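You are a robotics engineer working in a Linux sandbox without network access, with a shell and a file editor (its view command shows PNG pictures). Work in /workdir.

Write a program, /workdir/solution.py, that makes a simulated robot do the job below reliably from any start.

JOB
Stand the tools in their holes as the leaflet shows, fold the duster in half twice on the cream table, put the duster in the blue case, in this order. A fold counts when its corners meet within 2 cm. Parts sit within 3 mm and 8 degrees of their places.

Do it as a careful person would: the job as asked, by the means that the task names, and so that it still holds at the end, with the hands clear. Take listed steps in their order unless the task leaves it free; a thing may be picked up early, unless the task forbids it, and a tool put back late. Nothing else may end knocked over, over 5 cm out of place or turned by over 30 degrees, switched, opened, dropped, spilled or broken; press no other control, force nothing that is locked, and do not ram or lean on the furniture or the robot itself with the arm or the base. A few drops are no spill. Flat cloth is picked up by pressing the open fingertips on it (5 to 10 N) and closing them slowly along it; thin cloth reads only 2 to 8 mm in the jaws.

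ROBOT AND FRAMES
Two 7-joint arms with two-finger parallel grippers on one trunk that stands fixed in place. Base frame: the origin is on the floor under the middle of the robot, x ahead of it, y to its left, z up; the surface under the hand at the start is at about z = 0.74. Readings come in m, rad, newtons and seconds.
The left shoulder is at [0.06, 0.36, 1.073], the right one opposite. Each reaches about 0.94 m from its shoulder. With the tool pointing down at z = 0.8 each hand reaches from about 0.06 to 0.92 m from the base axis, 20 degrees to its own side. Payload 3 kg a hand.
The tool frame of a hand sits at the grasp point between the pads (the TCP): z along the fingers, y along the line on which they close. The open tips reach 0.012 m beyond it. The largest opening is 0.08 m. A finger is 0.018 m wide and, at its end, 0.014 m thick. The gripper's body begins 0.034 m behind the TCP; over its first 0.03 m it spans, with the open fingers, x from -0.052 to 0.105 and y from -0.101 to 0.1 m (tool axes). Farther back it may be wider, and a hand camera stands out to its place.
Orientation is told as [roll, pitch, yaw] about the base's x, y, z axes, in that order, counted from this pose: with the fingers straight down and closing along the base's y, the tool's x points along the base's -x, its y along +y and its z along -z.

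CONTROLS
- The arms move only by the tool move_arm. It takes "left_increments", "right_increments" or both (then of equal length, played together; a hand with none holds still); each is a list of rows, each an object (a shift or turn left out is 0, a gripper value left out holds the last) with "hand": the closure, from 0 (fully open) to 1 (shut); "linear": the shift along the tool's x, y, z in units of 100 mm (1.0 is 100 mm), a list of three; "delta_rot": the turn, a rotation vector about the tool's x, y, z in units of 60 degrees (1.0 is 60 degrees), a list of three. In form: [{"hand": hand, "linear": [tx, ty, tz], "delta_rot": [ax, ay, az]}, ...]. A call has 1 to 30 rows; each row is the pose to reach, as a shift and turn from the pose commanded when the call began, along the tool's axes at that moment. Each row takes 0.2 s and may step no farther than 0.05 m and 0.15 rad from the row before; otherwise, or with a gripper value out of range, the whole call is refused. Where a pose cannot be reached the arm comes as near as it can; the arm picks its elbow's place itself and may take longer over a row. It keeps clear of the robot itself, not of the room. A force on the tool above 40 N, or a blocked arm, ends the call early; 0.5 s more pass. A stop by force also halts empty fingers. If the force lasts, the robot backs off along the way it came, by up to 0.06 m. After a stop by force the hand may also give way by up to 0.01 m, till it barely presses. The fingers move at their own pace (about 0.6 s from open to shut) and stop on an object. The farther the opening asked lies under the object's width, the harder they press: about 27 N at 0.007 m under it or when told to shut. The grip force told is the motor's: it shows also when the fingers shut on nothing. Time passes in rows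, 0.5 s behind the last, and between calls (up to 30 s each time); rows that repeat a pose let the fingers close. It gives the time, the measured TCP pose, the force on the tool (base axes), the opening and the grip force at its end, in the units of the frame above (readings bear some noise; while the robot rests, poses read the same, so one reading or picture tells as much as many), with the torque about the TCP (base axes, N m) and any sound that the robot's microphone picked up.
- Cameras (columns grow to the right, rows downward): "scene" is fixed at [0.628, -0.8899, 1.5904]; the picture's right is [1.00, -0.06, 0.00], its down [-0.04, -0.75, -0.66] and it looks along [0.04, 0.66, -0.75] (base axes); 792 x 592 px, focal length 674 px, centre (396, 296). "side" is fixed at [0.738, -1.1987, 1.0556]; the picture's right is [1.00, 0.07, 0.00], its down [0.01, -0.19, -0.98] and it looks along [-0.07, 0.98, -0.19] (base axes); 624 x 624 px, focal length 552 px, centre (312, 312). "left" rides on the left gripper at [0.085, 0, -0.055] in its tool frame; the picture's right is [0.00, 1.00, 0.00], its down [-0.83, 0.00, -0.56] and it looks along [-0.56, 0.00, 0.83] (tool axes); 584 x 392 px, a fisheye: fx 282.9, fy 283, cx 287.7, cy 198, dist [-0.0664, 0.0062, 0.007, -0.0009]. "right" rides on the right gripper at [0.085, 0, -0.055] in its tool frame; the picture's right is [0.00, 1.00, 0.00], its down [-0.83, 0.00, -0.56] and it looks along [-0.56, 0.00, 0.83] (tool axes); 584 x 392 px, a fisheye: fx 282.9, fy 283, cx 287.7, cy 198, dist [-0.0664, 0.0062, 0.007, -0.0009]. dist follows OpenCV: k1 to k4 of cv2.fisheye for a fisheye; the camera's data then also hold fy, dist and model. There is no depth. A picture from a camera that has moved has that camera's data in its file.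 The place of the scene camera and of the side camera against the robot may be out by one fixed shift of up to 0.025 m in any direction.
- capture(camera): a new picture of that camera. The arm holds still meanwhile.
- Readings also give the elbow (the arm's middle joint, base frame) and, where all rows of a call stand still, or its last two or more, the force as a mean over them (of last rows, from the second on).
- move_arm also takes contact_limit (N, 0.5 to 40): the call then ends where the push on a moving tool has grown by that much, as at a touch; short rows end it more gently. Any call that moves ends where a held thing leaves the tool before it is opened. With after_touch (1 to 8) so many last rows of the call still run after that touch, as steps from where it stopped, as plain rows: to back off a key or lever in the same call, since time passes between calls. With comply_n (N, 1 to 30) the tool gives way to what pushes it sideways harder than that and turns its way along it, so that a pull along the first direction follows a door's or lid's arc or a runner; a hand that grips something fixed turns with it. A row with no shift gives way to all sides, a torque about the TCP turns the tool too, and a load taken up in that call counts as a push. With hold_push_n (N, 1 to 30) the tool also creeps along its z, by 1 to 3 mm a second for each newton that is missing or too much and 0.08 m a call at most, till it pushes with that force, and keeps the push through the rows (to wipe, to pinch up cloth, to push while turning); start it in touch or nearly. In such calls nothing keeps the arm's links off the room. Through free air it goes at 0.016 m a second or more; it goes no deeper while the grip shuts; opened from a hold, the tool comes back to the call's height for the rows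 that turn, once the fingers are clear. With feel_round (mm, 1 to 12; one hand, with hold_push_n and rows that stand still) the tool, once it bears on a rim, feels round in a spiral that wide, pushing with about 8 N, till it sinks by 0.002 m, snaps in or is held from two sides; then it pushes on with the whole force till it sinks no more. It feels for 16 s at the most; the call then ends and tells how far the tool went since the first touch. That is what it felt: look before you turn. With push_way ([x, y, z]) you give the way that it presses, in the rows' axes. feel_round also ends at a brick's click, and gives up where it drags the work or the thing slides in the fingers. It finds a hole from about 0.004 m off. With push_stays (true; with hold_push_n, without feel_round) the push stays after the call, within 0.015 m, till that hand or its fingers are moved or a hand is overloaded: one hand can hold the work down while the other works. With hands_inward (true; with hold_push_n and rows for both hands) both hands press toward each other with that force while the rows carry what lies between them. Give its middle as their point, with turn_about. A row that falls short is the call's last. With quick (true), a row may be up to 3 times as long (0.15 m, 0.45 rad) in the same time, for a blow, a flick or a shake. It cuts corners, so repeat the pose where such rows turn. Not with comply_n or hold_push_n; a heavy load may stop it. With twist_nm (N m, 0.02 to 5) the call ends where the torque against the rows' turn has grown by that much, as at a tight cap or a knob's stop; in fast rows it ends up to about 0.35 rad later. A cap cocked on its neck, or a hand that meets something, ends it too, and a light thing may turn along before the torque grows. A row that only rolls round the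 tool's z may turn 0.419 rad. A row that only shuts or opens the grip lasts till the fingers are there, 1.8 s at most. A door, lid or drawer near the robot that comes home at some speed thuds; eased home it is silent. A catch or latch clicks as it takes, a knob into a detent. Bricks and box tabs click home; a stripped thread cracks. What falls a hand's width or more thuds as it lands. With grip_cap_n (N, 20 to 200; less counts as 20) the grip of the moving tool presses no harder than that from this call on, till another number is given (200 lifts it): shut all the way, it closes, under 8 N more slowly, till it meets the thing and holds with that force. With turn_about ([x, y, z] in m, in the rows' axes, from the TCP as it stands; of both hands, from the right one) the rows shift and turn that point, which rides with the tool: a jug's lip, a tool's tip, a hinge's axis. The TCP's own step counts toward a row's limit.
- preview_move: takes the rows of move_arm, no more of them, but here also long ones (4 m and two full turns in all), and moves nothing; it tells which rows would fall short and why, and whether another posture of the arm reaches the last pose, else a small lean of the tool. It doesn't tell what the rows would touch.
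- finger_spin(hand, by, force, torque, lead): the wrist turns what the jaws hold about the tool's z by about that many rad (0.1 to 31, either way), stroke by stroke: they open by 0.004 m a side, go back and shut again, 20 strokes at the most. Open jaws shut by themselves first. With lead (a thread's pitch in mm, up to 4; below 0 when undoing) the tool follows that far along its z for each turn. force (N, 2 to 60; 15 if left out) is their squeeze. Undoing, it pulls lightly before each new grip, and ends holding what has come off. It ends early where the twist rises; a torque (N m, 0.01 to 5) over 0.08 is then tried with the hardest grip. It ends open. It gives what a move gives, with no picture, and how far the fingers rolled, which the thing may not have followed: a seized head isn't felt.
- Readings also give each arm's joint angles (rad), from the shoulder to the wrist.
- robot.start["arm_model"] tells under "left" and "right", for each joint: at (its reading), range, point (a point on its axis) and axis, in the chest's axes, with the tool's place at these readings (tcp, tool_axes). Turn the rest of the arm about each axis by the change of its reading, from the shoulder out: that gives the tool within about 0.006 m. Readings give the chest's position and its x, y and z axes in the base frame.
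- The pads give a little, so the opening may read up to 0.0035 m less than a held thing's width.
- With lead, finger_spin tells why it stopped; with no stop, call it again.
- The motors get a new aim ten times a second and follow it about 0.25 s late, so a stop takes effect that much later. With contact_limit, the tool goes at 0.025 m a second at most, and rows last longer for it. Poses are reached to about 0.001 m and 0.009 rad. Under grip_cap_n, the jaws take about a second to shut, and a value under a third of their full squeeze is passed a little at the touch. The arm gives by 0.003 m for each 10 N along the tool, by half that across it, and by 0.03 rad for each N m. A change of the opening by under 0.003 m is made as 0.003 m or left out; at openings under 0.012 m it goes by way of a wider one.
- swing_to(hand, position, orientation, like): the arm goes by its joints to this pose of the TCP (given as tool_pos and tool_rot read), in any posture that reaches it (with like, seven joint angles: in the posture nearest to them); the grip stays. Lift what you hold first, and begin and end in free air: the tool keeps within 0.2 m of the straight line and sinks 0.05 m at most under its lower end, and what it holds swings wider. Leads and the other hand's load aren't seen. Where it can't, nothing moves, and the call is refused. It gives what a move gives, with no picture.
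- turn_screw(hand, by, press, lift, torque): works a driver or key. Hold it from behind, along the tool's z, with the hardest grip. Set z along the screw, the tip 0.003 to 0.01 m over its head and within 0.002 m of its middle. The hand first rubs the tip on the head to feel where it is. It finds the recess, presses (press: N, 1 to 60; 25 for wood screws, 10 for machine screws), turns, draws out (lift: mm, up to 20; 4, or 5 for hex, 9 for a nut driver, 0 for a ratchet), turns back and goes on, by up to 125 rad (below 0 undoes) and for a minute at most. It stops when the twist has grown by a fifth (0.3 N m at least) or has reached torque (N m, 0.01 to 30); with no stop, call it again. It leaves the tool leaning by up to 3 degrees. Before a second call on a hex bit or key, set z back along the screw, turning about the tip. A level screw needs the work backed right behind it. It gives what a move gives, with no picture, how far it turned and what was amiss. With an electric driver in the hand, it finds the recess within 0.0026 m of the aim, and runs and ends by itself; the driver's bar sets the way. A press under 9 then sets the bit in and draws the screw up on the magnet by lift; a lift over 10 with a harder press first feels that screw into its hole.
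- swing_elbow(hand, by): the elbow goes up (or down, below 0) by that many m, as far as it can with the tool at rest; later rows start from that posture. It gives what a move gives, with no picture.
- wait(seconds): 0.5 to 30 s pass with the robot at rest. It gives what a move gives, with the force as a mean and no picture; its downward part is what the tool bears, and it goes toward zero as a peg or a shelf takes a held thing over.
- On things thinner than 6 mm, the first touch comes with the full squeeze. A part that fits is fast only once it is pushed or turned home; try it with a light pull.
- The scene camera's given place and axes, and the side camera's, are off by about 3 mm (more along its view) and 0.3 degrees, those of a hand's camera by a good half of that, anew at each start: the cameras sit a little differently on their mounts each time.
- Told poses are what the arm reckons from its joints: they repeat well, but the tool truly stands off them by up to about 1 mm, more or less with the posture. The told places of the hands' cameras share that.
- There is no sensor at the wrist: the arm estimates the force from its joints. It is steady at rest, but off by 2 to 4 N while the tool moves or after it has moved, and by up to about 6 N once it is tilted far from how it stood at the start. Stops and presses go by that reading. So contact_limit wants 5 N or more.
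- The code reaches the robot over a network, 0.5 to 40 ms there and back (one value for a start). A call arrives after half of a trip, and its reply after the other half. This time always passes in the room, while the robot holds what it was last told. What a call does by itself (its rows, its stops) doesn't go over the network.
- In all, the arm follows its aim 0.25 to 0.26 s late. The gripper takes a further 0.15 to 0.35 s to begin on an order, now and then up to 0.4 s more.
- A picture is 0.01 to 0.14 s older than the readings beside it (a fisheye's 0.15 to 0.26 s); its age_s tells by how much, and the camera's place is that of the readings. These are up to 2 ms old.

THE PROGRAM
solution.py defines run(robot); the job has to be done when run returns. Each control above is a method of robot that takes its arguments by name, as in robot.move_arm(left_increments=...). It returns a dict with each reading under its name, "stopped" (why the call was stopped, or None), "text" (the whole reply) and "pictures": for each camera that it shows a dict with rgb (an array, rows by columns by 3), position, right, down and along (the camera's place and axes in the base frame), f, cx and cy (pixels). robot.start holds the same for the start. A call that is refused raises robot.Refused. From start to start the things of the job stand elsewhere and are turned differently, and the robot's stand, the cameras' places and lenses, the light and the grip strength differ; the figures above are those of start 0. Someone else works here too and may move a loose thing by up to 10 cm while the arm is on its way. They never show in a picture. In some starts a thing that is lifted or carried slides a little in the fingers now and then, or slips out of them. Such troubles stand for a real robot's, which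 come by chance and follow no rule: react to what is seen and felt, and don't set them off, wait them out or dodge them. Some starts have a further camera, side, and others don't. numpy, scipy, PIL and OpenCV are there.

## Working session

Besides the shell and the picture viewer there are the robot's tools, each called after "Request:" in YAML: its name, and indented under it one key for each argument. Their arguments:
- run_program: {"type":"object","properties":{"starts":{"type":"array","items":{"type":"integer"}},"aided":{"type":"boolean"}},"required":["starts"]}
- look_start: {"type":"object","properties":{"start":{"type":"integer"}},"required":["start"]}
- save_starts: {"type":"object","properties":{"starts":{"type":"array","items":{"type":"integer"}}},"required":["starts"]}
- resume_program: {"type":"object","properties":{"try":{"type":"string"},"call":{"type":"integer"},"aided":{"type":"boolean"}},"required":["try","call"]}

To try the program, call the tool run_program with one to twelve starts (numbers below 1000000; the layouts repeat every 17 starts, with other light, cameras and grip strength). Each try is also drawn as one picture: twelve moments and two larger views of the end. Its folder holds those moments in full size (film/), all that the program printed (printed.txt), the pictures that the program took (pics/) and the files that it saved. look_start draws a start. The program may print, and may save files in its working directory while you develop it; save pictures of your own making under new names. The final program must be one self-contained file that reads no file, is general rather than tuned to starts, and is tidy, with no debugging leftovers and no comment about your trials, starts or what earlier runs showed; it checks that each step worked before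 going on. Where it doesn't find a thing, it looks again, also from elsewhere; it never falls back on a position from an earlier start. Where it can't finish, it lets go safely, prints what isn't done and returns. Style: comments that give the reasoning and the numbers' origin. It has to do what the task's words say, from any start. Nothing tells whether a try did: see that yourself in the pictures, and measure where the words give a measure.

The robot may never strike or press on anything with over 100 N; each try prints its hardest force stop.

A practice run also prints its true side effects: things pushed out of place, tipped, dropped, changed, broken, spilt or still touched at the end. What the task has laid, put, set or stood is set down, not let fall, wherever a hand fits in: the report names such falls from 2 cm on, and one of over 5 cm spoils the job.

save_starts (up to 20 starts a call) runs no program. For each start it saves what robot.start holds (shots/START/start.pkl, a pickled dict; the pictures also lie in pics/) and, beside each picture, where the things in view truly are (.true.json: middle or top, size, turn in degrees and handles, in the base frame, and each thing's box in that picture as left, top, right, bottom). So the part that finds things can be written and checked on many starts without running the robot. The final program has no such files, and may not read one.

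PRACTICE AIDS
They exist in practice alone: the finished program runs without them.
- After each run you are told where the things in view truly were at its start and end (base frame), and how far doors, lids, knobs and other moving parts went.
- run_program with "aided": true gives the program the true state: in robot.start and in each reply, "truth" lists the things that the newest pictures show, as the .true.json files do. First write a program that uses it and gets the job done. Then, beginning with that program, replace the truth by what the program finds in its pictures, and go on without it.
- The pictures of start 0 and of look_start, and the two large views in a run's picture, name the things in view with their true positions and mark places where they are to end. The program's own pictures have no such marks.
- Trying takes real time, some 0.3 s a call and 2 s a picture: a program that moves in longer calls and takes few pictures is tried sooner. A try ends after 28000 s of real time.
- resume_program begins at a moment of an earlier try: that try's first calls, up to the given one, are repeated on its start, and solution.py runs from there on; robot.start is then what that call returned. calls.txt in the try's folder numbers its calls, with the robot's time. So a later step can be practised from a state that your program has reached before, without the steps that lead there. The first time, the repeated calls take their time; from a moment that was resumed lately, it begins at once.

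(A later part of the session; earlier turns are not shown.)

```bash
cd /workdir; cat src/25_table.py src/30_things.py
```

```text
# ----------------------------------------------------------------------------
# The table
# ----------------------------------------------------------------------------

class Table:
    """A frame at the table's corner nearest the robot, where both arms reach:
    u runs along the front edge (on the right arm's side), v along the near end."""

    def __init__(self, corner, yaw):
        self.corner, self.yaw = level(corner), yaw
        self.U, self.V = heading(yaw), heading(yaw + 90)

    def point(self, u, v, z=TABLE_Z):
        u, v = np.asarray(u, float)[..., None], np.asarray(v, float)[..., None]
        return self.corner + u * self.U + v * self.V + z * UP

    def uv(self, p):
        return (np.asarray(p, float)[..., :2] - self.corner[:2]) @ np.array([self.U[:2], self.V[:2]]).T

    def grid(self, u_range, v_range, step, z=TABLE_Z):
        return self.point(*np.meshgrid(np.arange(*u_range, step), np.arange(*v_range, step), indexing='ij'), z)


def largest_patch(mask):
    labels, count = ndimage.label(mask)
    return labels == 1 + np.argmax(np.bincount(labels.ravel())[1:]) if count else np.zeros_like(mask, bool)


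def find_table(view):
    """The two edges that meet nearest the robot, roughly; None if they do not show."""
    places = Table([0, 0], 0).grid((0, 1.2), (-0.9, 0.6), 0.005)
    # The floor has much the same hue, but at most 0.7 of the brightness.
    top = (view.read(view.colour('table'), places) > 0.8) & (view.read(view.features[2], places) > -0.3)
    top = ndimage.binary_opening(top)
    if top.sum() < 3000:
        return None
    bins, best = np.arange(-1.5, 1.5, 0.004), (0.0, None)
    for yaw in np.arange(-89.0, 0.0):
        # With the true yaw, the count of the top's points jumps at each of the edges.
        counts = [np.histogram(c, bins)[0].astype(float) for c in Table([0, 0], yaw).uv(places[top]).T]
        rises = [ndimage.gaussian_filter1d(c, 1.5, order=1) * (np.cumsum(c) < 0.08 * c.sum()) for c in counts]
        score = rises[0].max() * rises[1].max()
        if score > best[0]:
            best = score, Table(Table([0, 0], yaw).point(*(bins[r.argmax()] + 0.002 for r in rises)), yaw)
    return best[1]


def fit_table(views, table):
    """The same edges to a millimetre, where the top's colour ends; None if they do not show."""
    across, along = np.arange(-0.02, 0.02, 0.0005), np.arange(0.03, 0.5, 0.005)
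    edges = [], []
    for view in views:
        shade = view.features[2] + 3 * np.minimum(view.features[0], 0)  # the floor is darker and greener
        for k, edge in enumerate(edges):
            places = table.point(*np.meshgrid(across, along)[::1 - 2 * k])
            rise = ndimage.gaussian_filter1d(view.read(shade, places), 2, axis=1, order=1)
            peak = rise.argmax(1)
            inner = places[np.arange(len(peak)), np.minimum(peak + 10, len(across) - 1)]
            good = (view.read(view.colour('table'), inner) > 0.5) & (view.read(view.clear, places).min(1) > 0.9)
            edge.extend(places[np.arange(len(peak)), peak][good & (rise.max(1) > 0.015)])
    if min(len(edge) for edge in edges) < 12:
        return None

    def misfit(x):
        return np.concatenate([Table(x, x[2]).uv(edge)[:, k] for k, edge in enumerate(edges)]) * 1000

    x = optimize.least_squares(misfit, [*table.corner[:2], table.yaw], loss='cauchy', x_scale=[0.001, 0.001, 0.3]).x
    return Table(x, x[2]) if np.median(abs(misfit(x))) < 2 else None


class Leaflet:
    """A board 0.42 m wide that slants back by 27 degrees to a height of 0.265 m.
    x runs along its foot from the end near the robot, y back from that foot."""
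    SLANT = np.radians(27)

    def __init__(self, corner, yaw):
        self.frame = Table(corner, yaw)

    def distance(self, points):
        x, y = np.moveaxis(self.frame.uv(points), -1, 0)
        z = points[..., 2] - TABLE_Z
        return np.max([-x, x - 0.42, z * np.sin(self.SLANT) - y * np.cos(self.SLANT), z - 0.265], axis=0)


def find_leaflet(views, table):
    """By its white margin along the foot and up the near end; None if it does not show."""
    along, up = np.arange(0.02, 0.3, 0.03), np.arange(0.02, 0.2, 0.02)
    corners = table.grid((0.1, 0.5), (0.25, 0.55), 0.004, 0.0).reshape(-1, 1, 3)
    best = (0.6, None)
    for yaw in table.yaw + np.arange(-16, 17, 2):
        frame, score = Table([0, 0], yaw), 0
        for inward in (0.005, -0.005):
            x, height = np.r_[along, inward + 0 * up], np.r_[inward + 0 * along, up]
            points = corners + frame.point(x, height * np.tan(Leaflet.SLANT)) + height[:, None] * UP
            pixels = [view.pixel(points) for view in views]
            paper = sum(view.sample(view.colour('paper'), px) for view, px in zip(views, pixels))
            seen = sum(view.sample(view.clear, px) for view, px in zip(views, pixels))
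            score = score + np.sign(inward) * (paper / np.maximum(seen, 1)).mean(1)
        if score.max() > best[0]:
            best = score.max(), Leaflet(corners[score.argmax(), 0], yaw)
    log('leaflet', best[0], best[1] and (table.uv(best[1].frame.corner), best[1].frame.yaw))  #DEV
    return best[1]


# ----------------------------------------------------------------------------
# The case and the tools
# ----------------------------------------------------------------------------

# The case, measured in pictures: x runs along its foam strip from the widest
# hole to the narrowest, y from the plain end wall towards the strip.
CASE_HALF = (0.096, 0.120)
RIM_Z, FLOOR_Z = TABLE_Z + 0.026, TABLE_Z + 0.004
STRIP_FROM = 0.069
INSIDE_Y = -0.023                               # middle of the free floor
HOLE_Y, HOLE_FLOOR_Z = 0.093, TABLE_Z + 0.006
HOLE_X = np.array([-0.0757, -0.0386, -0.0054, 0.0247, 0.0518, 0.0778])
HOLE_RADIUS = np.array([0.0124, 0.0104, 0.0082, 0.0068, 0.0054, 0.0038])


class Case:
    def __init__(self, x, y, yaw):
        self.centre, self.yaw = np.array([x, y, 0.0]), yaw

    def point(self, x, y, z=RIM_Z):
        x, y = np.asarray(x, float)[..., None], np.asarray(y, float)[..., None]
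        return self.centre + x * heading(self.yaw) + y * heading(self.yaw + 90) + z * UP

    def holes(self):
        return self.point(HOLE_X, HOLE_Y)

    def seat(self, tool):
        """The foot of the tool when it stands in its hole."""
        return self.point(HOLE_X[tool.hole], HOLE_Y, HOLE_FLOOR_Z)

    def standing(self):
        return [(tool, self.seat(tool)) for tool in TOOLS]


def find_case(view, places, yaws):
    """The case among the places (a grid, rows by columns by 3) and yaws, and its score
    from 0 to 1: blue rim and floor, a dark strip, and nothing of these round it."""
    x, y = (m.ravel() for m in np.meshgrid(np.arange(-0.108, 0.109, 0.008), np.arange(-0.132, 0.133, 0.008)))
    outside = (abs(x) > CASE_HALF[0]) | (abs(y) > CASE_HALF[1])
    strip = ~outside & (y > STRIP_FROM)
    floor = ~outside & ~strip
    blue, foam, duster = (view.read(view.colour(c), at(places[0, 0], RIM_Z) + places - places[0, 0])
                          for c in ('blue', 'foam', 'yellow'))
    steps = np.array([places[1, 0] - places[0, 0], places[0, 1] - places[0, 0]])[:, :2]
    half = int(0.175 / np.linalg.norm(steps[0])) + 1
    best = (-9.0, None)
    for yaw in yaws:
        cells = np.round(Case(0, 0, yaw).point(x, y)[:, :2] @ np.linalg.inv(steps)).astype(int) + half
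        score = 0
        for image, part, weight in ((blue + 0.7 * duster, floor, 0.5), (foam, strip, 0.5), (blue + foam, outside, -0.5)):
            kernel = np.zeros((2 * half + 1,) * 2, np.float32)
            np.add.at(kernel, tuple(cells[part].T), weight / part.sum())
            score = score + cv2.filter2D(image, -1, kernel, borderType=cv2.BORDER_CONSTANT)
        k = np.unravel_index(score.argmax(), score.shape)
        if score[k] > best[0]:
            best = float(score[k]), Case(*places[k][:2], yaw)
    return best[::-1]


def fit_case(view, case):
    """The case's place to a millimetre, by its outer edge in a view from over its middle."""
    along = np.linspace(-0.85, 0.85, 30)
    sides = [(along * CASE_HALF[0], s * CASE_HALF[1] + 0 * along, 0, s) for s in (-1, 1)]
    sides += [(s * CASE_HALF[0] + 0 * along, along * CASE_HALF[1], s, 0) for s in (-1, 1)]
    part = np.maximum(view.colour('blue'), view.colour('foam'))
    blueness = cv2.GaussianBlur(np.clip(view.features[1] - view.features[0], 0, 0.5), (0, 0), 0.7)

    def contrast(x, image, width):
        c = Case(*x)
        return np.array([np.mean(view.read(image, c.point(px - width * nx, py - width * ny))
                                 - view.read(image, c.point(px + width * nx, py + width * ny)))
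                         for px, py, nx, ny in sides])

    x = np.array([*case.centre[:2], case.yaw])
    for image, widths in ((part, (0.003, 0.008, 0.016)), (blueness, (0.001, 0.002))):
        start = x + np.vstack([np.zeros(3), np.diag([widths[1], widths[1], 300 * widths[1]])])
        x = optimize.minimize(lambda x: -sum(contrast(x, image, w).sum() for w in widths), x, method='Nelder-Mead',
                              options={'initial_simplex': start, 'xatol': 0.0002, 'fatol': 0.001}).x
    return Case(*x), float(np.sort(contrast(x, part, 0.004))[1:].mean())


def ring(count):
    a = np.arange(count) * 2 * np.pi / count
    return np.stack([np.cos(a), np.sin(a), 0 * a], -1)


def square_grid(half, step):
    steps = np.arange(-round(half / step), round(half / step) + 1) * step
    return np.stack(np.meshgrid(steps, steps, [0.0]), -1).reshape(-1, 3)


def find_holes(view, case, which, reach=0.008):
    """Middles of the empty holes that show within reach of their places on case.
    They are searched for as a row, so that none is taken for its neighbour."""
    shade = cv2.GaussianBlur(np.log(view.rgb.mean(-1) + 6), (0, 0), 0.6)
    outward, shifts = ring(32), square_grid(reach, 0.0007)

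    def darkness(middles, radius):
        rim = middles[..., None, :]
        step = (view.read(shade, rim + outward * (radius + 0.001))
                - view.read(shade, rim + outward * (radius - 0.001)))
        return np.clip(step, -0.25, 0.25).mean(-1)      # a hole is 0.3 to 1 darker in ln

    middle, best = case.holes()[which].mean(0), (-1.0, None)
    for twist in (0, -1.5, 1.5, -3, 3):
        holes = middle + (case.holes() - middle) @ turn(UP, twist).T
        score = sum(darkness(holes[k] + shifts, HOLE_RADIUS[k]) for k in which)
        if score.max() > best[0]:
            best = score.max(), holes + shifts[score.argmax()]
    found = {}
    for k in which:
        near = best[1][k] + square_grid(0.0015, 0.0003)
        score = darkness(near, HOLE_RADIUS[k])
        if score.max() < 0.17:
            continue
        # The steepest rise along each spoke lies on the rim; a circle is fitted to these.
        spoke = HOLE_RADIUS[k] + np.arange(-0.002, 0.002, 0.0001)
        guess = near[score > score.max() - 0.01].mean(0)
        profile = view.read(shade, guess + outward[:, None] * spoke[:, None])
        rim = spoke[ndimage.gaussian_filter1d(profile, 3, axis=1, order=1).argmax(1)]
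        fit = optimize.least_squares(lambda c: (outward[:, :2] @ c[:2] + c[2] - rim) * 1000,
                                     [0, 0, HOLE_RADIUS[k]], loss='cauchy', f_scale=0.2).x
        found[k] = guess + level(fit)
    return found


def calibrate(sightings, case):
    """The hand camera's mounting error and the case's place, from the holes as
    seen with the hand turned different ways: sightings are (view, holes found)."""
    seen = [(view, list(holes), view.pixel(list(holes.values()))) for view, holes in sightings]

    def misfit(x):
        holes, out = Case(*x[6:]).holes(), [x[:3] / 0.002, x[3:6] / 0.003]  # spreads from the task
        for view, which, pixels in seen:
            view.correct(x[:6])
            out.append((view.pixel(holes[which]) - pixels).ravel() / 0.4)
        return np.concatenate(out)

    x = optimize.least_squares(misfit, [0] * 6 + [*case.centre[:2], case.yaw],
                               x_scale=[0.001] * 8 + [0.3], loss='soft_l1').x
    log('mount', np.round(x[:3] * 1000, 1), np.round(np.degrees(x[3:6]), 2), 'rms %.2f' % np.std(misfit(x)[6:] * .4), [len(s[1]) for s in seen])  #DEV
    return x[:6], Case(*x[6:])


class Tool:
    """A turned part. bands: (colour, height, radius, height, radius) in mm from the foot.
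    grips: heights of the TCP over the foot (mm) at which the pads lie on straight sides."""

    def __init__(self, name, hole, grips, bands):
        self.name, self.hole, self.grips = name, hole, np.array(grips) / 1000
        self.height = bands[-1][3] / 1000
        self.z = np.arange(0.00025, self.height, 0.0005)
        band = np.searchsorted([b[3] / 1000 for b in bands], self.z)
        self.r = np.array([np.interp(z * 1000, bands[k][1::2], bands[k][2::2]) / 1000
                           for z, k in zip(self.z, band)])
        self.colour = np.array([bands[k][0] for k in band])
        self.opening = 2 * self.r.max() + 0.012     # 6 mm of play a side while the fingers pass it

    def width_at(self, rise):
        """What the pads meet: they reach from 12 mm below the TCP to 5 mm above it."""
        return 2 * self.r[(self.z > rise - TIP) & (self.z < rise + 0.005)].max(initial=0.0)


# In the leaflet's order, which fills the holes from the widest to the narrowest.
# The shapes are measured in close pictures.
TOOLS = [
    Tool('oiler', 0, (45, 48), [('yellow', 0, 11.5, 44, 11.5), ('yellow', 44, 11.5, 49.5, 5.5),
                                ('red', 49.5, 5.5, 57, 5.5), ('red', 57, 5.5, 76, 1)]),
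    Tool('drill chuck', 1, (27, 31, 35, 40, 45), [('dark', 0, 9.4, 23, 9.4), ('steel', 23, 9.6, 41.5, 9.6),
                                                  ('dark', 41.5, 9.3, 52, 3)]),
    Tool('brass arbor', 2, (27, 31, 35, 40, 45), [('brass', 0, 7.5, 41, 7.5), ('brass', 41, 3.5, 54, 3.5)]),
    Tool('chip brush', 3, (51, 56, 61), [('wood', 0, 6, 52, 6), ('steel', 52, 6.2, 64, 6.2),
                                         ('dark', 64, 5.7, 82, 7.2)]),
    Tool('marking crayon', 4, (40, 45, 50, 56), [('green', 0, 4.7, 60, 4.7), ('green', 60, 4.7, 70, 1.5)]),
    Tool('tommy bar', 5, (35, 39, 58), [('steel', 0, 3.2, 49, 3.2), ('red', 49, 5.5, 55, 7),
                                        ('red', 55, 7, 61, 7), ('red', 61, 7, 64, 4.5)]),
]
BLOCK_Z, BLOCK_FLOOR_Z = TABLE_Z + 0.018, TABLE_Z + 0.006   # the wooden block: top, floor of its holes


def cross_section(view, points, axes):
    """At points on a tool's axis: the unit vectors towards the camera and sideways, both
    square to the axis, and the tangent of the angle between the axis and the line of sight."""
    sight = view.position - points
    along = (sight * axes).sum(-1, keepdims=True)
    toward = sight - along * axes
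    distance = np.linalg.norm(toward, axis=-1, keepdims=True) + 1e-9
    return toward / distance, np.cross(toward / distance, axes), (distance / (abs(along) + 1e-9))[..., 0]


def likeness(views, tool, feet, axes=UP, every=0.004, margin=0.004, lowest=0.024):
    """For each of the feet (n by 3), from 0 to 1, how well the views show the tool there:
    its bands' colours down its middle, and others beside it. The lowest part is left
    out, since it may stand in a hole."""
    picks = np.searchsorted(tool.z, np.arange(tool.height - 0.002, lowest, -every))[::-1]
    z, r, colours = tool.z[picks], tool.r[picks], tool.colour[picks]
    # A band shows only in a view so slanting that nothing above it overhangs it.
    overhang = np.array([np.max((tool.r[k:] - tool.r[k]) / (tool.z[k:] - tool.z[k] + 1e-4)) for k in picks])
    # Steel mirrors what is round it and wood looks like the block, so they count for little.
    weight = np.where(np.isin(colours, ('steel', 'wood')), 0.15, 1.0)
    total, seen = np.zeros(len(feet)), np.zeros(len(feet))
    for view in views:
        toward, aside, slant = cross_section(view, feet + tool.height / 2 * axes, axes)
        for k in range(len(picks)):
            middle, fits = feet + z[k] * axes, view.colour(colours[k])
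            front = view.pixel(middle + 0.8 * r[k] * toward)
            beside = [view.read(fits, middle + s * (tool.r.max() + margin) * aside) for s in (-1, 1)]
            w = weight[k] * view.sample(view.clear, front) * (slant > overhang[k])
            total += w * view.sample(fits, front) * (1 - 0.5 * sum(beside) * weight[k])
            seen += w
    # A place that hardly shows in the views is not to score well on a few pixels.
    return total / np.maximum(seen, 0.6 * len(views) * weight.sum())


def outline_fit(views, tool, feet, axes=UP, lowest=0.014):
    """For each of the feet, how sharply the colour changes across the tool's two sides."""
    picks = np.arange(np.searchsorted(tool.z, lowest), len(tool.z), 3)
    middles = feet[:, None] + tool.z[picks, None] * np.reshape(axes, (-1, 1, 3))
    total = np.zeros(len(feet))
    for view in views:
        aside = cross_section(view, feet + tool.height / 2 * axes, axes)[1][:, None]
        for side in (-aside, aside):
            inner, outer = (view.pixel(middles + (tool.r[picks, None] + d) * side) for d in (-0.0008, 0.0008))
            change = np.linalg.norm(view.sample(view.ln, inner) - view.sample(view.ln, outer), axis=-1)
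            total += (np.minimum(change, 0.8) * view.sample(view.clear, outer)).mean(1)
    return total / (2 * len(views))


def shows_seated(view, tool, seat):
    """From 0 to 1, how well the part just over the strip, where every tool is light
    against the dark foam, shows the tool's colour."""
    picks = np.flatnonzero((tool.z > 0.027) & (tool.z < 0.039))
    middles = seat + square_grid(0.003, 0.001)[:, None] + tool.z[picks, None] * UP
    front = middles + 0.8 * tool.r[picks, None] * cross_section(view, middles, UP)[0]
    return float(view.read(view.colour(tool.colour[picks[0]]), front).mean(1).max())


def pin_down(views, tool, near):
    """The foot of the tool that stands near that place, from close views of two sides."""
    def best(feet):
        return feet[(outline_fit(views, tool, feet) + 0.5 * likeness(views, tool, feet, UP, 0.002, 0.002)).argmax()]

    foot = best(at(near, TABLE_Z + 0.003) + square_grid(0.015, 0.001))
    around = at(foot, BLOCK_Z) + (tool.r[0] + 0.005) * ring(24)
    in_block = sum(view.read(view.colour('block') - view.colour('table'), around).sum() for view in views) > 0
    return best(at(foot, BLOCK_FLOOR_Z if in_block else TABLE_Z) + square_grid(0.003, 0.00025))


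def find_tools(views, tools, places, ruled_out):
    """{tool: foot} for those of the tools that stand on one of the places (n by 3), but not
    at a (tool, place) of ruled_out. The surest is placed first and keeps the others off."""
    feet = places * [1, 1, 0] + (TABLE_Z + 0.003) * UP
    scores = {tool: likeness(views, tool, feet) for tool in tools}
    for tool, place in ruled_out:
        if tool in scores:
            scores[tool][np.linalg.norm((feet - place)[:, :2], axis=1) < 0.012] *= 0.7
    found = {}
    while scores:
        tool = max(scores, key=lambda t: scores[t].max())
        score = scores.pop(tool)
        log('  coarse', tool.name, feet[score.argmax()], '%.2f' % score.max(), 'next %.2f' % score[np.linalg.norm(feet - feet[score.argmax()], axis=1) > .02].max())  #DEV
        if score.max() < 0.4:
            break
        found[tool] = feet[score.argmax()]
        for other in scores.values():
            other[np.linalg.norm(feet - found[tool], axis=1) < 0.018] = 0
    return found
```

```bash
cd /workdir; cat src/40_bench.py src/50_tools.py src/60_case.py
```

```text
# ----------------------------------------------------------------------------
# The workplace: both arms and what is known of the table and the case
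# ----------------------------------------------------------------------------

TRAVEL_Z = 0.90     # with the TCP here, an empty hand clears the tallest tool (top at 0.83)
WALL_V = 0.635      # the table is this deep and stands against the wall
# The box that the task gives for the hand is mostly air. Its parts as pictures show them, in
# the tool frame, as (lowest x, highest x, half width, z at which each begins): the palm, its
# thicker back, a small box behind it and the camera.
HAND_PARTS = ((-0.025, 0.025, 0.101, -0.034), (-0.034, 0.034, 0.101, -0.058),
              (-0.054, 0.0, 0.035, -0.04), (0.0, 0.104, 0.02, -0.036))
HULL = np.vstack([[(x, y, z) for *xs, half, front in HAND_PARTS for x in np.linspace(*xs, 3)
                   for y in np.linspace(-half, half, 7) for z in (front, -0.07, -0.10)],
                  *(0.06 * ring(12) - back * UP for back in (0.15, 0.2, 0.25))])     # the wrist


class Bench:
    def __init__(self, robot):
        self.robot = robot
        self.left, self.right = Arm(robot, 'left'), Arm(robot, 'right')
        self.left.other, self.right.other = self.right, self.left
        self.left.note(robot.start)
        self.mount = {'left': np.zeros(6), 'right': np.zeros(6)}
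        self.tint = {'left': None, 'right': None}
        self.table = self.case = self.leaflet = None

    def view(self, arm):
        picture = arm.picture()
        view = View(picture, arm.width, self.mount[arm.side], self.tint[arm.side])
        self.tint[arm.side] = view.tint
        return view

    def room(self, p, R):
        """The hand's distance from the tall things: the leaflet and the wall."""
        if self.leaflet is None:
            return 1.0
        points = p + HULL @ R.T
        return min(self.leaflet.distance(points).min(), WALL_V - self.table.uv(points)[:, 1].max())

    def travel(self, arm, p, R, opening=None, over=TRAVEL_Z):
        """Up, across and down, so that the hand passes over everything on the table.
        If it would brush the leaflet or the wall, it does its turning further in front."""
        z = max(over, min(arm.p[2], p[2]))
        up = [to(at(arm.p, z))] if arm.p[2] < z - 0.01 else []
        down = [to(at(p, z), R, opening)] if p[2] < z - 0.01 else []
        routes = [up + down + [to(p, R, opening)]]
        if self.leaflet is not None:
            front = self.table.point(0.12, 0.25, z)
            routes.append(up + [to(front), to(front, R)] + down + [to(p, R, opening)])
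        routes = [[to(q, arm.leant(q, S), w) for q, S, w in arm.plan(goals, 0.045)] for goals in routes]
        try:
            arm.go(*max(routes, key=lambda goals: min(0.005, *(self.room(*goal[:2]) for goal in goals))), step=0.046)
        except Setback:
            if arm.stopped:
                raise
            # The arm picks its elbow's place itself and may have wound itself up.
            arm.swing(at(p, z + 0.05), R)
            arm.go(to(p, R, opening))

    def look(self, camera, yaw, lean=-18.0):
        """A view with the right hand's camera at the given place. At a lean of -18 it
        looks nearly straight down, with the fingers out of the picture's middle."""
        arm, R = self.right, pose(yaw, lean)
        for _ in range(3):
            R = arm.leant(camera - R @ HAND_CAMERA, pose(yaw, lean))
        self.travel(arm, camera - R @ HAND_CAMERA, R)
        return self.view(arm)

    def park_left(self):
        """In front of its own shoulder, out of the other arm's way and its pictures."""
        arm = self.left
        arm.go(to(at(arm.p, max(arm.p[2], 1.0))), to(arm.shoulder + [0.36, -0.06, 0.06], pose(-10)))

    def survey(self):
        """Finds the table's corner from high over the space that both arms reach."""
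        self.park_left()
        for camera in ([0.44, -0.22, 1.25], [0.50, -0.10, 1.20], [0.40, -0.34, 1.30]):
            self.tint['right'] = None
            view = self.look(np.array(camera), 45)
            rough = find_table(view)
            self.table = rough and fit_table([view], rough)
            if self.table:
                return view
        raise Setback('the table was not found')

    def find_case(self, view=None):
        """Looks for the case all over the table, then measures it from over its middle."""
        table = self.table
        for u, v in ((0.25, 0.10), (0.40, 0.05), (0.10, 0.05)):
            view = view or self.look(table.point(u, v, 1.2), table.yaw + 90)
            case, score = find_case(view, table.grid((-0.1, 0.8), (-0.1, 0.7), 0.004), np.arange(0, 360, 4))
            log('case', case.centre, case.yaw, score)  #DEV
            if score > 0.5 and self.measure_case(case):
                return
            view = None
        raise Setback('the blue case was not found')

    def measure_case(self, case):
        yaw = self.right.bearing(case.centre) + 20
        case, contrast = fit_case(self.look(at(case.centre, 1.02), yaw), case)
        log('case fit', case.centre, '%.1f %.2f' % (case.yaw, contrast), TRUTH.get('blue case', {}).get('centre'), TRUTH.get('blue case', {}).get('yaw'))  #DEV
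        if contrast > 0.55:
            self.case = case
        return contrast > 0.55

    def calibrate(self):
        """The holes leave 1 mm of play, less than the camera's mounting error; seen
        with the hand turned three ways they give that error."""
        arm, sightings = self.right, []
        middle = self.case.holes().mean(0)
        yaws = sorted((self.case.yaw + 90 * k for k in range(4)), key=lambda a: arm.wrist_turn(a, middle))
        for yaw in [a for a in yaws if arm.yaw_free(a, middle)][:3]:
            view = self.look(at(middle, 0.95), yaw)
            holes = find_holes(view, self.case, list(range(len(TOOLS))))
            if len(holes) >= 4:
                sightings.append((view, holes))
        if len(sightings) < 3:
            raise Setback('the holes of the case did not show')
        self.mount['right'], self.case = calibrate(sightings, self.case)


# ----------------------------------------------------------------------------
# Step 1: the tools
# ----------------------------------------------------------------------------

CARRY_Z = 0.85      # a carried tool's foot: over the tallest of the others even if it slides by 2 cm
HOVER_Z = 0.865     # the empty hand's TCP: the fingertips are 25 mm over the tallest tool


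def tip_depth(lean):
    """How far the fingertips' lowest edge lies under the TCP; a finger is 0.018 m wide."""
    return TIP * np.cos(np.radians(lean)) + 0.009 * abs(np.sin(np.radians(lean)))


def hand_clearance(p, R, opening, standing):
    """The least gap between the hand at (p, R) and standing tools, given as (tool, foot).
    The fingers spread outwards towards the palm."""
    if not standing:
        return 1.0
    radius = np.concatenate([tool.r[::-6] for tool, _ in standing])
    x, y, z = ((np.vstack([foot + tool.z[::-6, None] * UP for tool, foot in standing]) - p) @ R).T
    rim = radius * abs(R[2, 0])     # by so much a leaning palm comes nearer to a top's edge
    outer = opening / 2 + 0.015 + 0.7 * np.clip(-z, 0, None)
    return min(np.max([low - x - radius, x - high - radius, abs(y) - half - radius, z - front - rim], axis=0).min()
               for low, high, half, front in (*HAND_PARTS, (-0.011, 0.011, outer, TIP)))


class ToolStep:
    def __init__(self, bench):
        self.bench, self.arm = bench, bench.right
        self.waiting = {}       # {tool: foot} of the tools that are not yet in their holes
        self.ruled_out = []     # (tool, place) where a close look did not show that tool
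        self.done = []

    def seat(self, tool):
        return self.bench.case.seat(tool)

    def others(self, tool):
        return [(t, self.seat(t)) for t in self.done] + [item for item in self.waiting.items() if item[0] is not tool]

    def search(self, shift=0.0):
        """Finds the tools that are still to be moved, in views from three sides."""
        bench, table = self.bench, self.bench.table
        views = [bench.look(table.point(u + shift, v + shift, z), table.yaw + yaw, lean) for u, v, z, yaw, lean in
                 ((-0.02, 0.31, 1.02, 0, -10), (0.14, 0.22, 1.05, 90, -15), (0.30, 0.29, 1.04, 180, -10))]
        bench.table = fit_table(views, table) or table
        bench.leaflet = find_leaflet(views, table) or bench.leaflet
        places = table.grid((0.003, 0.42), (0.003, WALL_V), 0.003).reshape(-1, 3)
        for tool in self.done:
            places = places[np.linalg.norm((places - self.seat(tool))[:, :2], axis=1) > 0.018]
        self.waiting = find_tools(views, [t for t in TOOLS if t not in self.done], places, self.ruled_out)

    def best_yaw(self, tool, p, lean, bonus=lambda yaw: 0):
        """The yaw that leaves the hand at p the most room, as (worth, yaw).
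        5 mm are room enough; beyond that an easy wrist counts for more."""
        bench, arm, others, best = self.bench, self.arm, self.others(tool), (-1.0, None)
        high = at(p, CARRY_Z + 0.045)
        for yaw in range(0, 360, 10):
            R = pose(yaw, lean)
            if arm.yaw_free(yaw, p) and arm.reaches(p, R) and arm.reaches(p + 0.05 * UP, R):
                worth = min(hand_clearance(p, R, tool.opening, others), 0.005,
                            bench.room(p, R) - 0.003, bench.room(high, R) - 0.003)
                worth += bonus(yaw) - 3e-6 * abs(arm.wrist_turn(yaw, p) - 30)
                best = max(best, (worth, yaw), key=lambda b: b[0])
        return best

    def plan_release(self, tool, rise, lean):
        """(worth, yaw, TCP's height) at the hole. The tool goes home, or as far as the fingertips
        allow; where the hand is cramped it is let go 10 mm deep and sinks the other 10 itself."""
        seat = self.seat(tool)

        def hole_in_sight(yaw):
            """The camera, behind the hand, should not have a seated tool before the hole."""
            return -0.0015 * any(unit(seat - self.seat(t)) @ heading(yaw) > 0.75 for t in self.done)

        plans = []
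        for foot_z, cost in ((HOLE_FLOOR_Z, 0.0), (RIM_Z - 0.010, 0.001)):
            z = max(foot_z + rise, RIM_Z + tip_depth(lean) + 0.001)
            worth, yaw = self.best_yaw(tool, at(seat, z), lean, hole_in_sight)
            plans.append((worth - cost, yaw, z))
            if worth > 0.004:
                break
        return max(plans, key=lambda plan: plan[0])

    def plan_grip(self, tool, foot):
        """How to hold the tool so that the hand clears its neighbours both where it stands and
        at its hole: (TCP over the foot, lean, yaw). The hand leans only about the line on which
        it closes, which leaves the tool upright. A deep grip is best: it outlasts a slide."""
        best = (-0.5, None)
        for lean in (0, 10, -10, 20, -20, 30, -30, -40):
            for rise in tool.grips:
                cost = 0.25 * (rise - tool.grips[0]) + 3e-5 * abs(lean)
                own_top = (tool.height - rise) * np.cos(np.radians(lean)) + tool.r[-1] * abs(np.sin(np.radians(lean)))
                if own_top > 0.0315 or 0.022 - cost < best[0]:
                    continue    # its top would meet the palm, or this grip cannot be the best
                pick, yaw = self.best_yaw(tool, foot + rise * UP, lean)
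                place = self.plan_release(tool, rise, lean)[0]
                worth = pick + place + 4 * min(pick, place, 0.003) - cost
                if worth > best[0]:
                    best = worth, (rise, lean, yaw)
                    dev = pick, place  #DEV
        if best[1] is None:
            raise Setback(f'the {tool.name} is out of reach')
        log('grip', tool.name, '%.3f %d %d' % best[1], 'room %.4f %.4f' % dev)  #DEV
        return best[1]

    def close_views(self, p, last_yaw):
        """Two views at a right angle from over p, which shows between the fingers."""
        bench, arm, p = self.bench, self.arm, at(p, HOVER_Z)

        def nearest(wanted, period):
            clear = [a for a in range(0, 360, 10) if arm.yaw_free(a, p) and bench.room(p, arm.leant(p, pose(a))) > 0.008]
            return min(clear or [arm.bearing(p)],
                       key=lambda a: abs(wrap(a - wanted, 0, period)) + 0.02 * abs(arm.wrist_turn(a, p) - 45))

        views, last_yaw = [], nearest(last_yaw, 360)
        for yaw in (nearest(last_yaw + 90, 180), last_yaw):
            bench.travel(arm, p, arm.leant(p, pose(yaw)), MAX_OPENING, over=HOVER_Z)
            views.append(bench.view(arm))
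        return views

    def pick(self, tool):
        """Takes the standing tool; returns the TCP's height over its foot and the hand's lean."""
        bench, arm, near = self.bench, self.arm, self.waiting[tool]
        views = self.close_views(near, self.plan_grip(tool, near)[2])
        foot = pin_down(views, tool, near)
        alike = [likeness([view], tool, foot[None], UP, 0.002, 0.002)[0] for view in views]
        log('pin', tool.name, foot, np.round(alike, 2), TRUTH.get(tool.name, {}).get('centre'))  #DEV
        if np.mean(alike) < 0.6 or min(alike) < 0.3:
            self.ruled_out.append((tool, near))
            raise Setback(f'the {tool.name} is not where it seemed to be')
        rise, lean, yaw = self.plan_grip(tool, foot)
        p, R = foot + rise * UP, pose(yaw, lean)
        bench.travel(arm, at(p, HOVER_Z + 0.01), arm.leant(at(p, HOVER_Z + 0.01), R), tool.opening, over=HOVER_Z)
        arm.go(to(at(p, foot[2] + tool.height + 0.022), R, rows=3))
        # A fingertip may come down on the block or the case; the grip is then that much higher.
        slow = at(p, max(p[2], RIM_Z + tip_depth(lean) + 0.004))
        if not arm.attempt(to(slow, R, rows=8), to(p, R, rows=1 + int((slow[2] - p[2]) / 0.003)), contact_limit=6):
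            log('touch', arm.p - p, arm.force)  #DEV
            if arm.p[2] - foot[2] > tool.grips[-1]:
                raise Setback(f'the hand met something over the {tool.name}')
            p = at(p, arm.p[2] + 0.002)
        arm.attempt(to(p, R), to(opening=0.0), to())
        rise = arm.p[2] - foot[2]
        log('grasp', arm.width, arm.p - p, arm.force)  #DEV
        if abs(arm.width + 0.0005 - tool.width_at(rise)) > 0.0035:
            raise Setback(f'the {tool.name} is not between the pads')
        del self.waiting[tool]
        up = at(arm.p, CARRY_Z + rise)
        arm.attempt(to(arm.p + 0.02 * UP, rows=3), to(arm.p + 0.05 * UP), to(up, arm.leant(up, R)), step=0.03)
        return rise, lean

    def check_held(self, tool):
        if self.arm.width < 0.003:      # the thinnest part of any tool reads 0.006
            raise Setback(f'the {tool.name} has slipped out')

    def sight_hole(self, tool, rise, R):
        """Hovers over the tool's hole and measures it afresh: the case may have been moved."""
        bench, arm = self.bench, self.arm
        hole = bench.case.holes()[tool.hole]
        over = at(hole, CARRY_Z + rise)
        bench.travel(arm, over, arm.leant(over, R), over=over[2])
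        holes = find_holes(bench.view(arm), bench.case, [t.hole for t in TOOLS if t not in self.done])
        log('holes', {k: np.round((h - bench.case.holes()[k])[:2] * 1000, 1) for k, h in holes.items()})  #DEV
        T = TRUTH.get(tool.name); T and log('inhand', tool.name.split()[-1], np.round((arm.p - rise * UP + tool.height / 2 * UP - T['centre']) * 1000, 1), T['tilt'], arm.width)  #DEV
        if tool.hole not in holes:
            return None
        bench.case.centre += level(holes[tool.hole] - hole)
        return holes[tool.hole]

    def insert(self, tool, hole, rise, R, lowest):
        """Lowers the held tool into the hole. True if it was felt to go in."""
        arm, on_rim = self.arm, RIM_Z + rise
        arm.go(to(at(hole, on_rim + 0.035), R, rows=2))     # a tool that has slid hangs lower
        arm.attempt(to(at(hole, on_rim + 0.008), R, rows=6), to(at(hole, on_rim - 0.004), R, rows=5),
                    to(at(hole, lowest), R, rows=5), contact_limit=5)
        stop = arm.p[2]
        log('down', 'foot %.4f' % (arm.p[2] - rise), arm.force, arm.width, (arm.p - hole)[:2])  #DEV
        self.check_held(tool)
        if stop < on_rim - 0.007:
            return True
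        arm.attempt(to(rows=10), hold_push_n=6, feel_round=3, push_way=(arm.R.T @ -UP).tolist())
        log('feel', 'foot %.4f' % (arm.p[2] - rise), arm.force, arm.width, (arm.p - hole)[:2], arm.stopped)  #DEV
        return arm.p[2] < stop - 0.007

    def let_go(self, tool):
        arm = self.arm
        arm.attempt(to(opening=max(tool.opening, arm.width)), to(), to())
        up = at(arm.p, max(HOVER_Z + 0.01, arm.p[2] + 0.05))
        arm.attempt(to(arm.p + 0.045 * UP, rows=3), to(up, arm.leant(up, arm.R)), to(opening=MAX_OPENING))

    def missing(self):
        """The tools that do not show in their holes, in a slanting view square to the strip."""
        bench, arm = self.bench, self.arm
        if not bench.measure_case(bench.case):
            bench.find_case()
        over = at(bench.case.holes().mean(0), TRAVEL_Z)
        yaw = min((bench.case.yaw + 90, bench.case.yaw - 90), key=lambda a: abs(arm.wrist_turn(a, over) - 45))
        bench.travel(arm, over, arm.leant(over, pose(yaw)), MAX_OPENING)
        view = bench.view(arm)
        log('seated', ['%.2f' % shows_seated(view, t, self.seat(t)) for t in TOOLS])  #DEV
        return [t for t in TOOLS if shows_seated(view, t, self.seat(t)) < 0.5]

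    def move(self, tool):
        rise, lean = self.pick(tool)
        for _ in range(3):
            self.check_held(tool)
            _, yaw, lowest = self.plan_release(tool, rise, lean)
            R = pose(self.arm.bearing(self.seat(tool)) if yaw is None else yaw, lean)
            hole = self.sight_hole(tool, rise, R)
            if hole is not None:
                break
            log('CASE LOST')  #DEV
            self.bench.find_case()
        else:
            raise Setback(f'the hole for the {tool.name} does not show')
        felt = self.insert(tool, hole, rise, R, lowest)
        self.let_go(tool)
        # A tool that has slid in the fingers stops early although it is home; a picture tells.
        if not felt and tool in self.missing():
            raise Setback(f'the {tool.name} did not go into its hole')
        self.done.append(tool)

    def run(self):
        self.search()
        for tool in TOOLS:
            for attempt in range(4):
                try:
                    if tool not in self.waiting:
                        raise Setback(f'the {tool.name} was not found')
                    self.move(tool)
                    break
                except Setback as setback:
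                    log('SETBACK %.0f' % self.arm.time, setback)  #DEV
                    self.let_go(tool)
                    self.search(0.02 * (attempt % 2))
        log('FINAL', [t.name for t in self.missing()])  #DEV


# ----------------------------------------------------------------------------
# Sliding the case. It stands on the only part of the table that both arms reach,
# so it is slid aside for the folding and afterwards back to where it stood.
# ----------------------------------------------------------------------------

WALL_GRIP_Z = RIM_Z - 0.001     # 13 mm of the wall lie between the pads
WALL_OPENING = 0.02
# Places on the walls' middle line, far enough from the strip for the palm to miss the
# tools, and the yaw against the case's at which the fingers close across the wall.
WALL_GRIPS = ([(x, -0.1175, 0) for x in (0.0, -0.06, 0.06)]
              + [(x, y, 90) for x in (-0.0935, 0.0935) for y in (-0.03, -0.085)])


def case_route(case, goal, turning_place, long_way=False):
    """Places of the case on its way, 15 mm or 5 degrees apart. It turns only where there is room."""
    spin = wrap(goal.yaw - case.yaw)
    spin -= 360 * np.sign(spin) * long_way
    stops = [np.r_[case.centre[:2], case.yaw], np.r_[goal.centre[:2], case.yaw + spin]]
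    if abs(spin) > 20:
        stops[1:1] = np.r_[turning_place[:2], case.yaw], np.r_[turning_place[:2], case.yaw + spin]
    route = [case]
    for a, b in zip(stops, stops[1:]):
        count = 1 + int(max(span(a, b) / 0.015, abs(b[2] - a[2]) / 5))
        route += [Case(*x) for x in np.linspace(a, b, count + 1)[1:]]
    return route


def plan_slide(bench, goal, free=lambda p: 0.0):
    """The hand's poses for the wall grip that takes the case farthest towards the goal.
    free(p) is a bonus for grips with nothing beside the wall."""
    arm, case, best = bench.right, bench.case, (-9.0, None)
    ways = (False, True) if abs(wrap(goal.yaw - case.yaw)) > 150 else (False,)
    for route in (case_route(case, goal, bench.table.point(0.41, 0.15), way) for way in ways):
        for (x, y, across), flip, lean in itertools.product(WALL_GRIPS, (0, 180), (0, 15, -15, 30, -30)):
            poses = [(c.point(x, y, WALL_GRIP_Z), pose(c.yaw + across + flip, lean)) for c in route]
            if hand_clearance(*poses[0], WALL_OPENING, case.standing()) < 0.008:
                continue
            wrist = np.unwrap([arm.wrist_turn(split(R)[1], p) for p, R in poses], period=360)
            fine = [arm.reaches(p, R) and -100 <= w <= 190 and bench.room(p, R) > 0.01
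                    for (p, R), w in zip(poses, wrist)]
            count = (fine + [False]).index(False)
            worth = count / len(poses) - 0.002 * abs(lean) - 0.1 * np.hypot(x, y) + free(poses[0][0])
            if count > 1 and worth > best[0]:
                best = worth, poses[:count]
                dev = x, y, flip, lean, count, len(poses)  #DEV
    if best[1] is None:
        raise Setback('no wall of the case can be reached')
    log('slide plan', dev)  #DEV
    return best[1]


def slide_case(bench, goal, free=lambda p: 0.0):
    """Slides the case by one of its walls until a picture shows it at the goal."""
    arm = bench.right
    for _ in range(6):
        if span(bench.case.centre, goal.centre) < 0.012 and abs(wrap(bench.case.yaw - goal.yaw)) < 6:
            return
        poses = plan_slide(bench, goal, free)
        p, R = poses[0]
        bench.travel(arm, at(p, RIM_Z + 0.025), R, WALL_OPENING)
        if arm.attempt(to(p, R, rows=8), contact_limit=6):
            arm.attempt(to(opening=0.0), to())
            log('wall', arm.width, arm.force)  #DEV
            if 0.002 < arm.width < 0.009:       # the wall is 4 to 5 mm thick
                wall = arm.width
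                arm.attempt(*(to(p, R) for p, R in poses[1:]), to())
                # The case lags in a turn and pries the fingers (0.018 m wide) apart, which tells by how much.
                lag = np.degrees(np.arcsin(np.clip((arm.width - wall) / 0.018, 0, 0.4)))
                turned = wrap(split(poses[-1][1])[1] - split(poses[max(-len(poses), -12)][1])[1])
                if lag > 4 and abs(turned) > 4:
                    arm.attempt(to(R=turn(UP, np.sign(turned) * lag) @ arm.R, rows=4), to())
                log('lag', lag, turned)  #DEV
                log('slid', arm.width, arm.force, arm.p - poses[-1][0])  #DEV
        # The case has moved with the hand as far as that got.
        reached = min(poses, key=lambda q: span(q[0], arm.p) + 0.002 * angle_between(q[1], arm.R))
        spin = split(reached[1])[1] - split(poses[0][1])[1]
        centre = reached[0] + turn(UP, spin) @ (bench.case.centre - poses[0][0])
        arm.attempt(to(opening=WALL_OPENING), to(), to(arm.p + 0.03 * UP, rows=2))
        if not bench.measure_case(Case(*centre[:2], bench.case.yaw + spin)):
            bench.find_case()
        log('case at', bench.table.uv(bench.case.centre), wrap(bench.case.yaw - bench.table.yaw), 'expected', bench.table.uv(centre), '%.0f s' % arm.time)  #DEV
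    raise Setback('the case could not be slid to its place')
```

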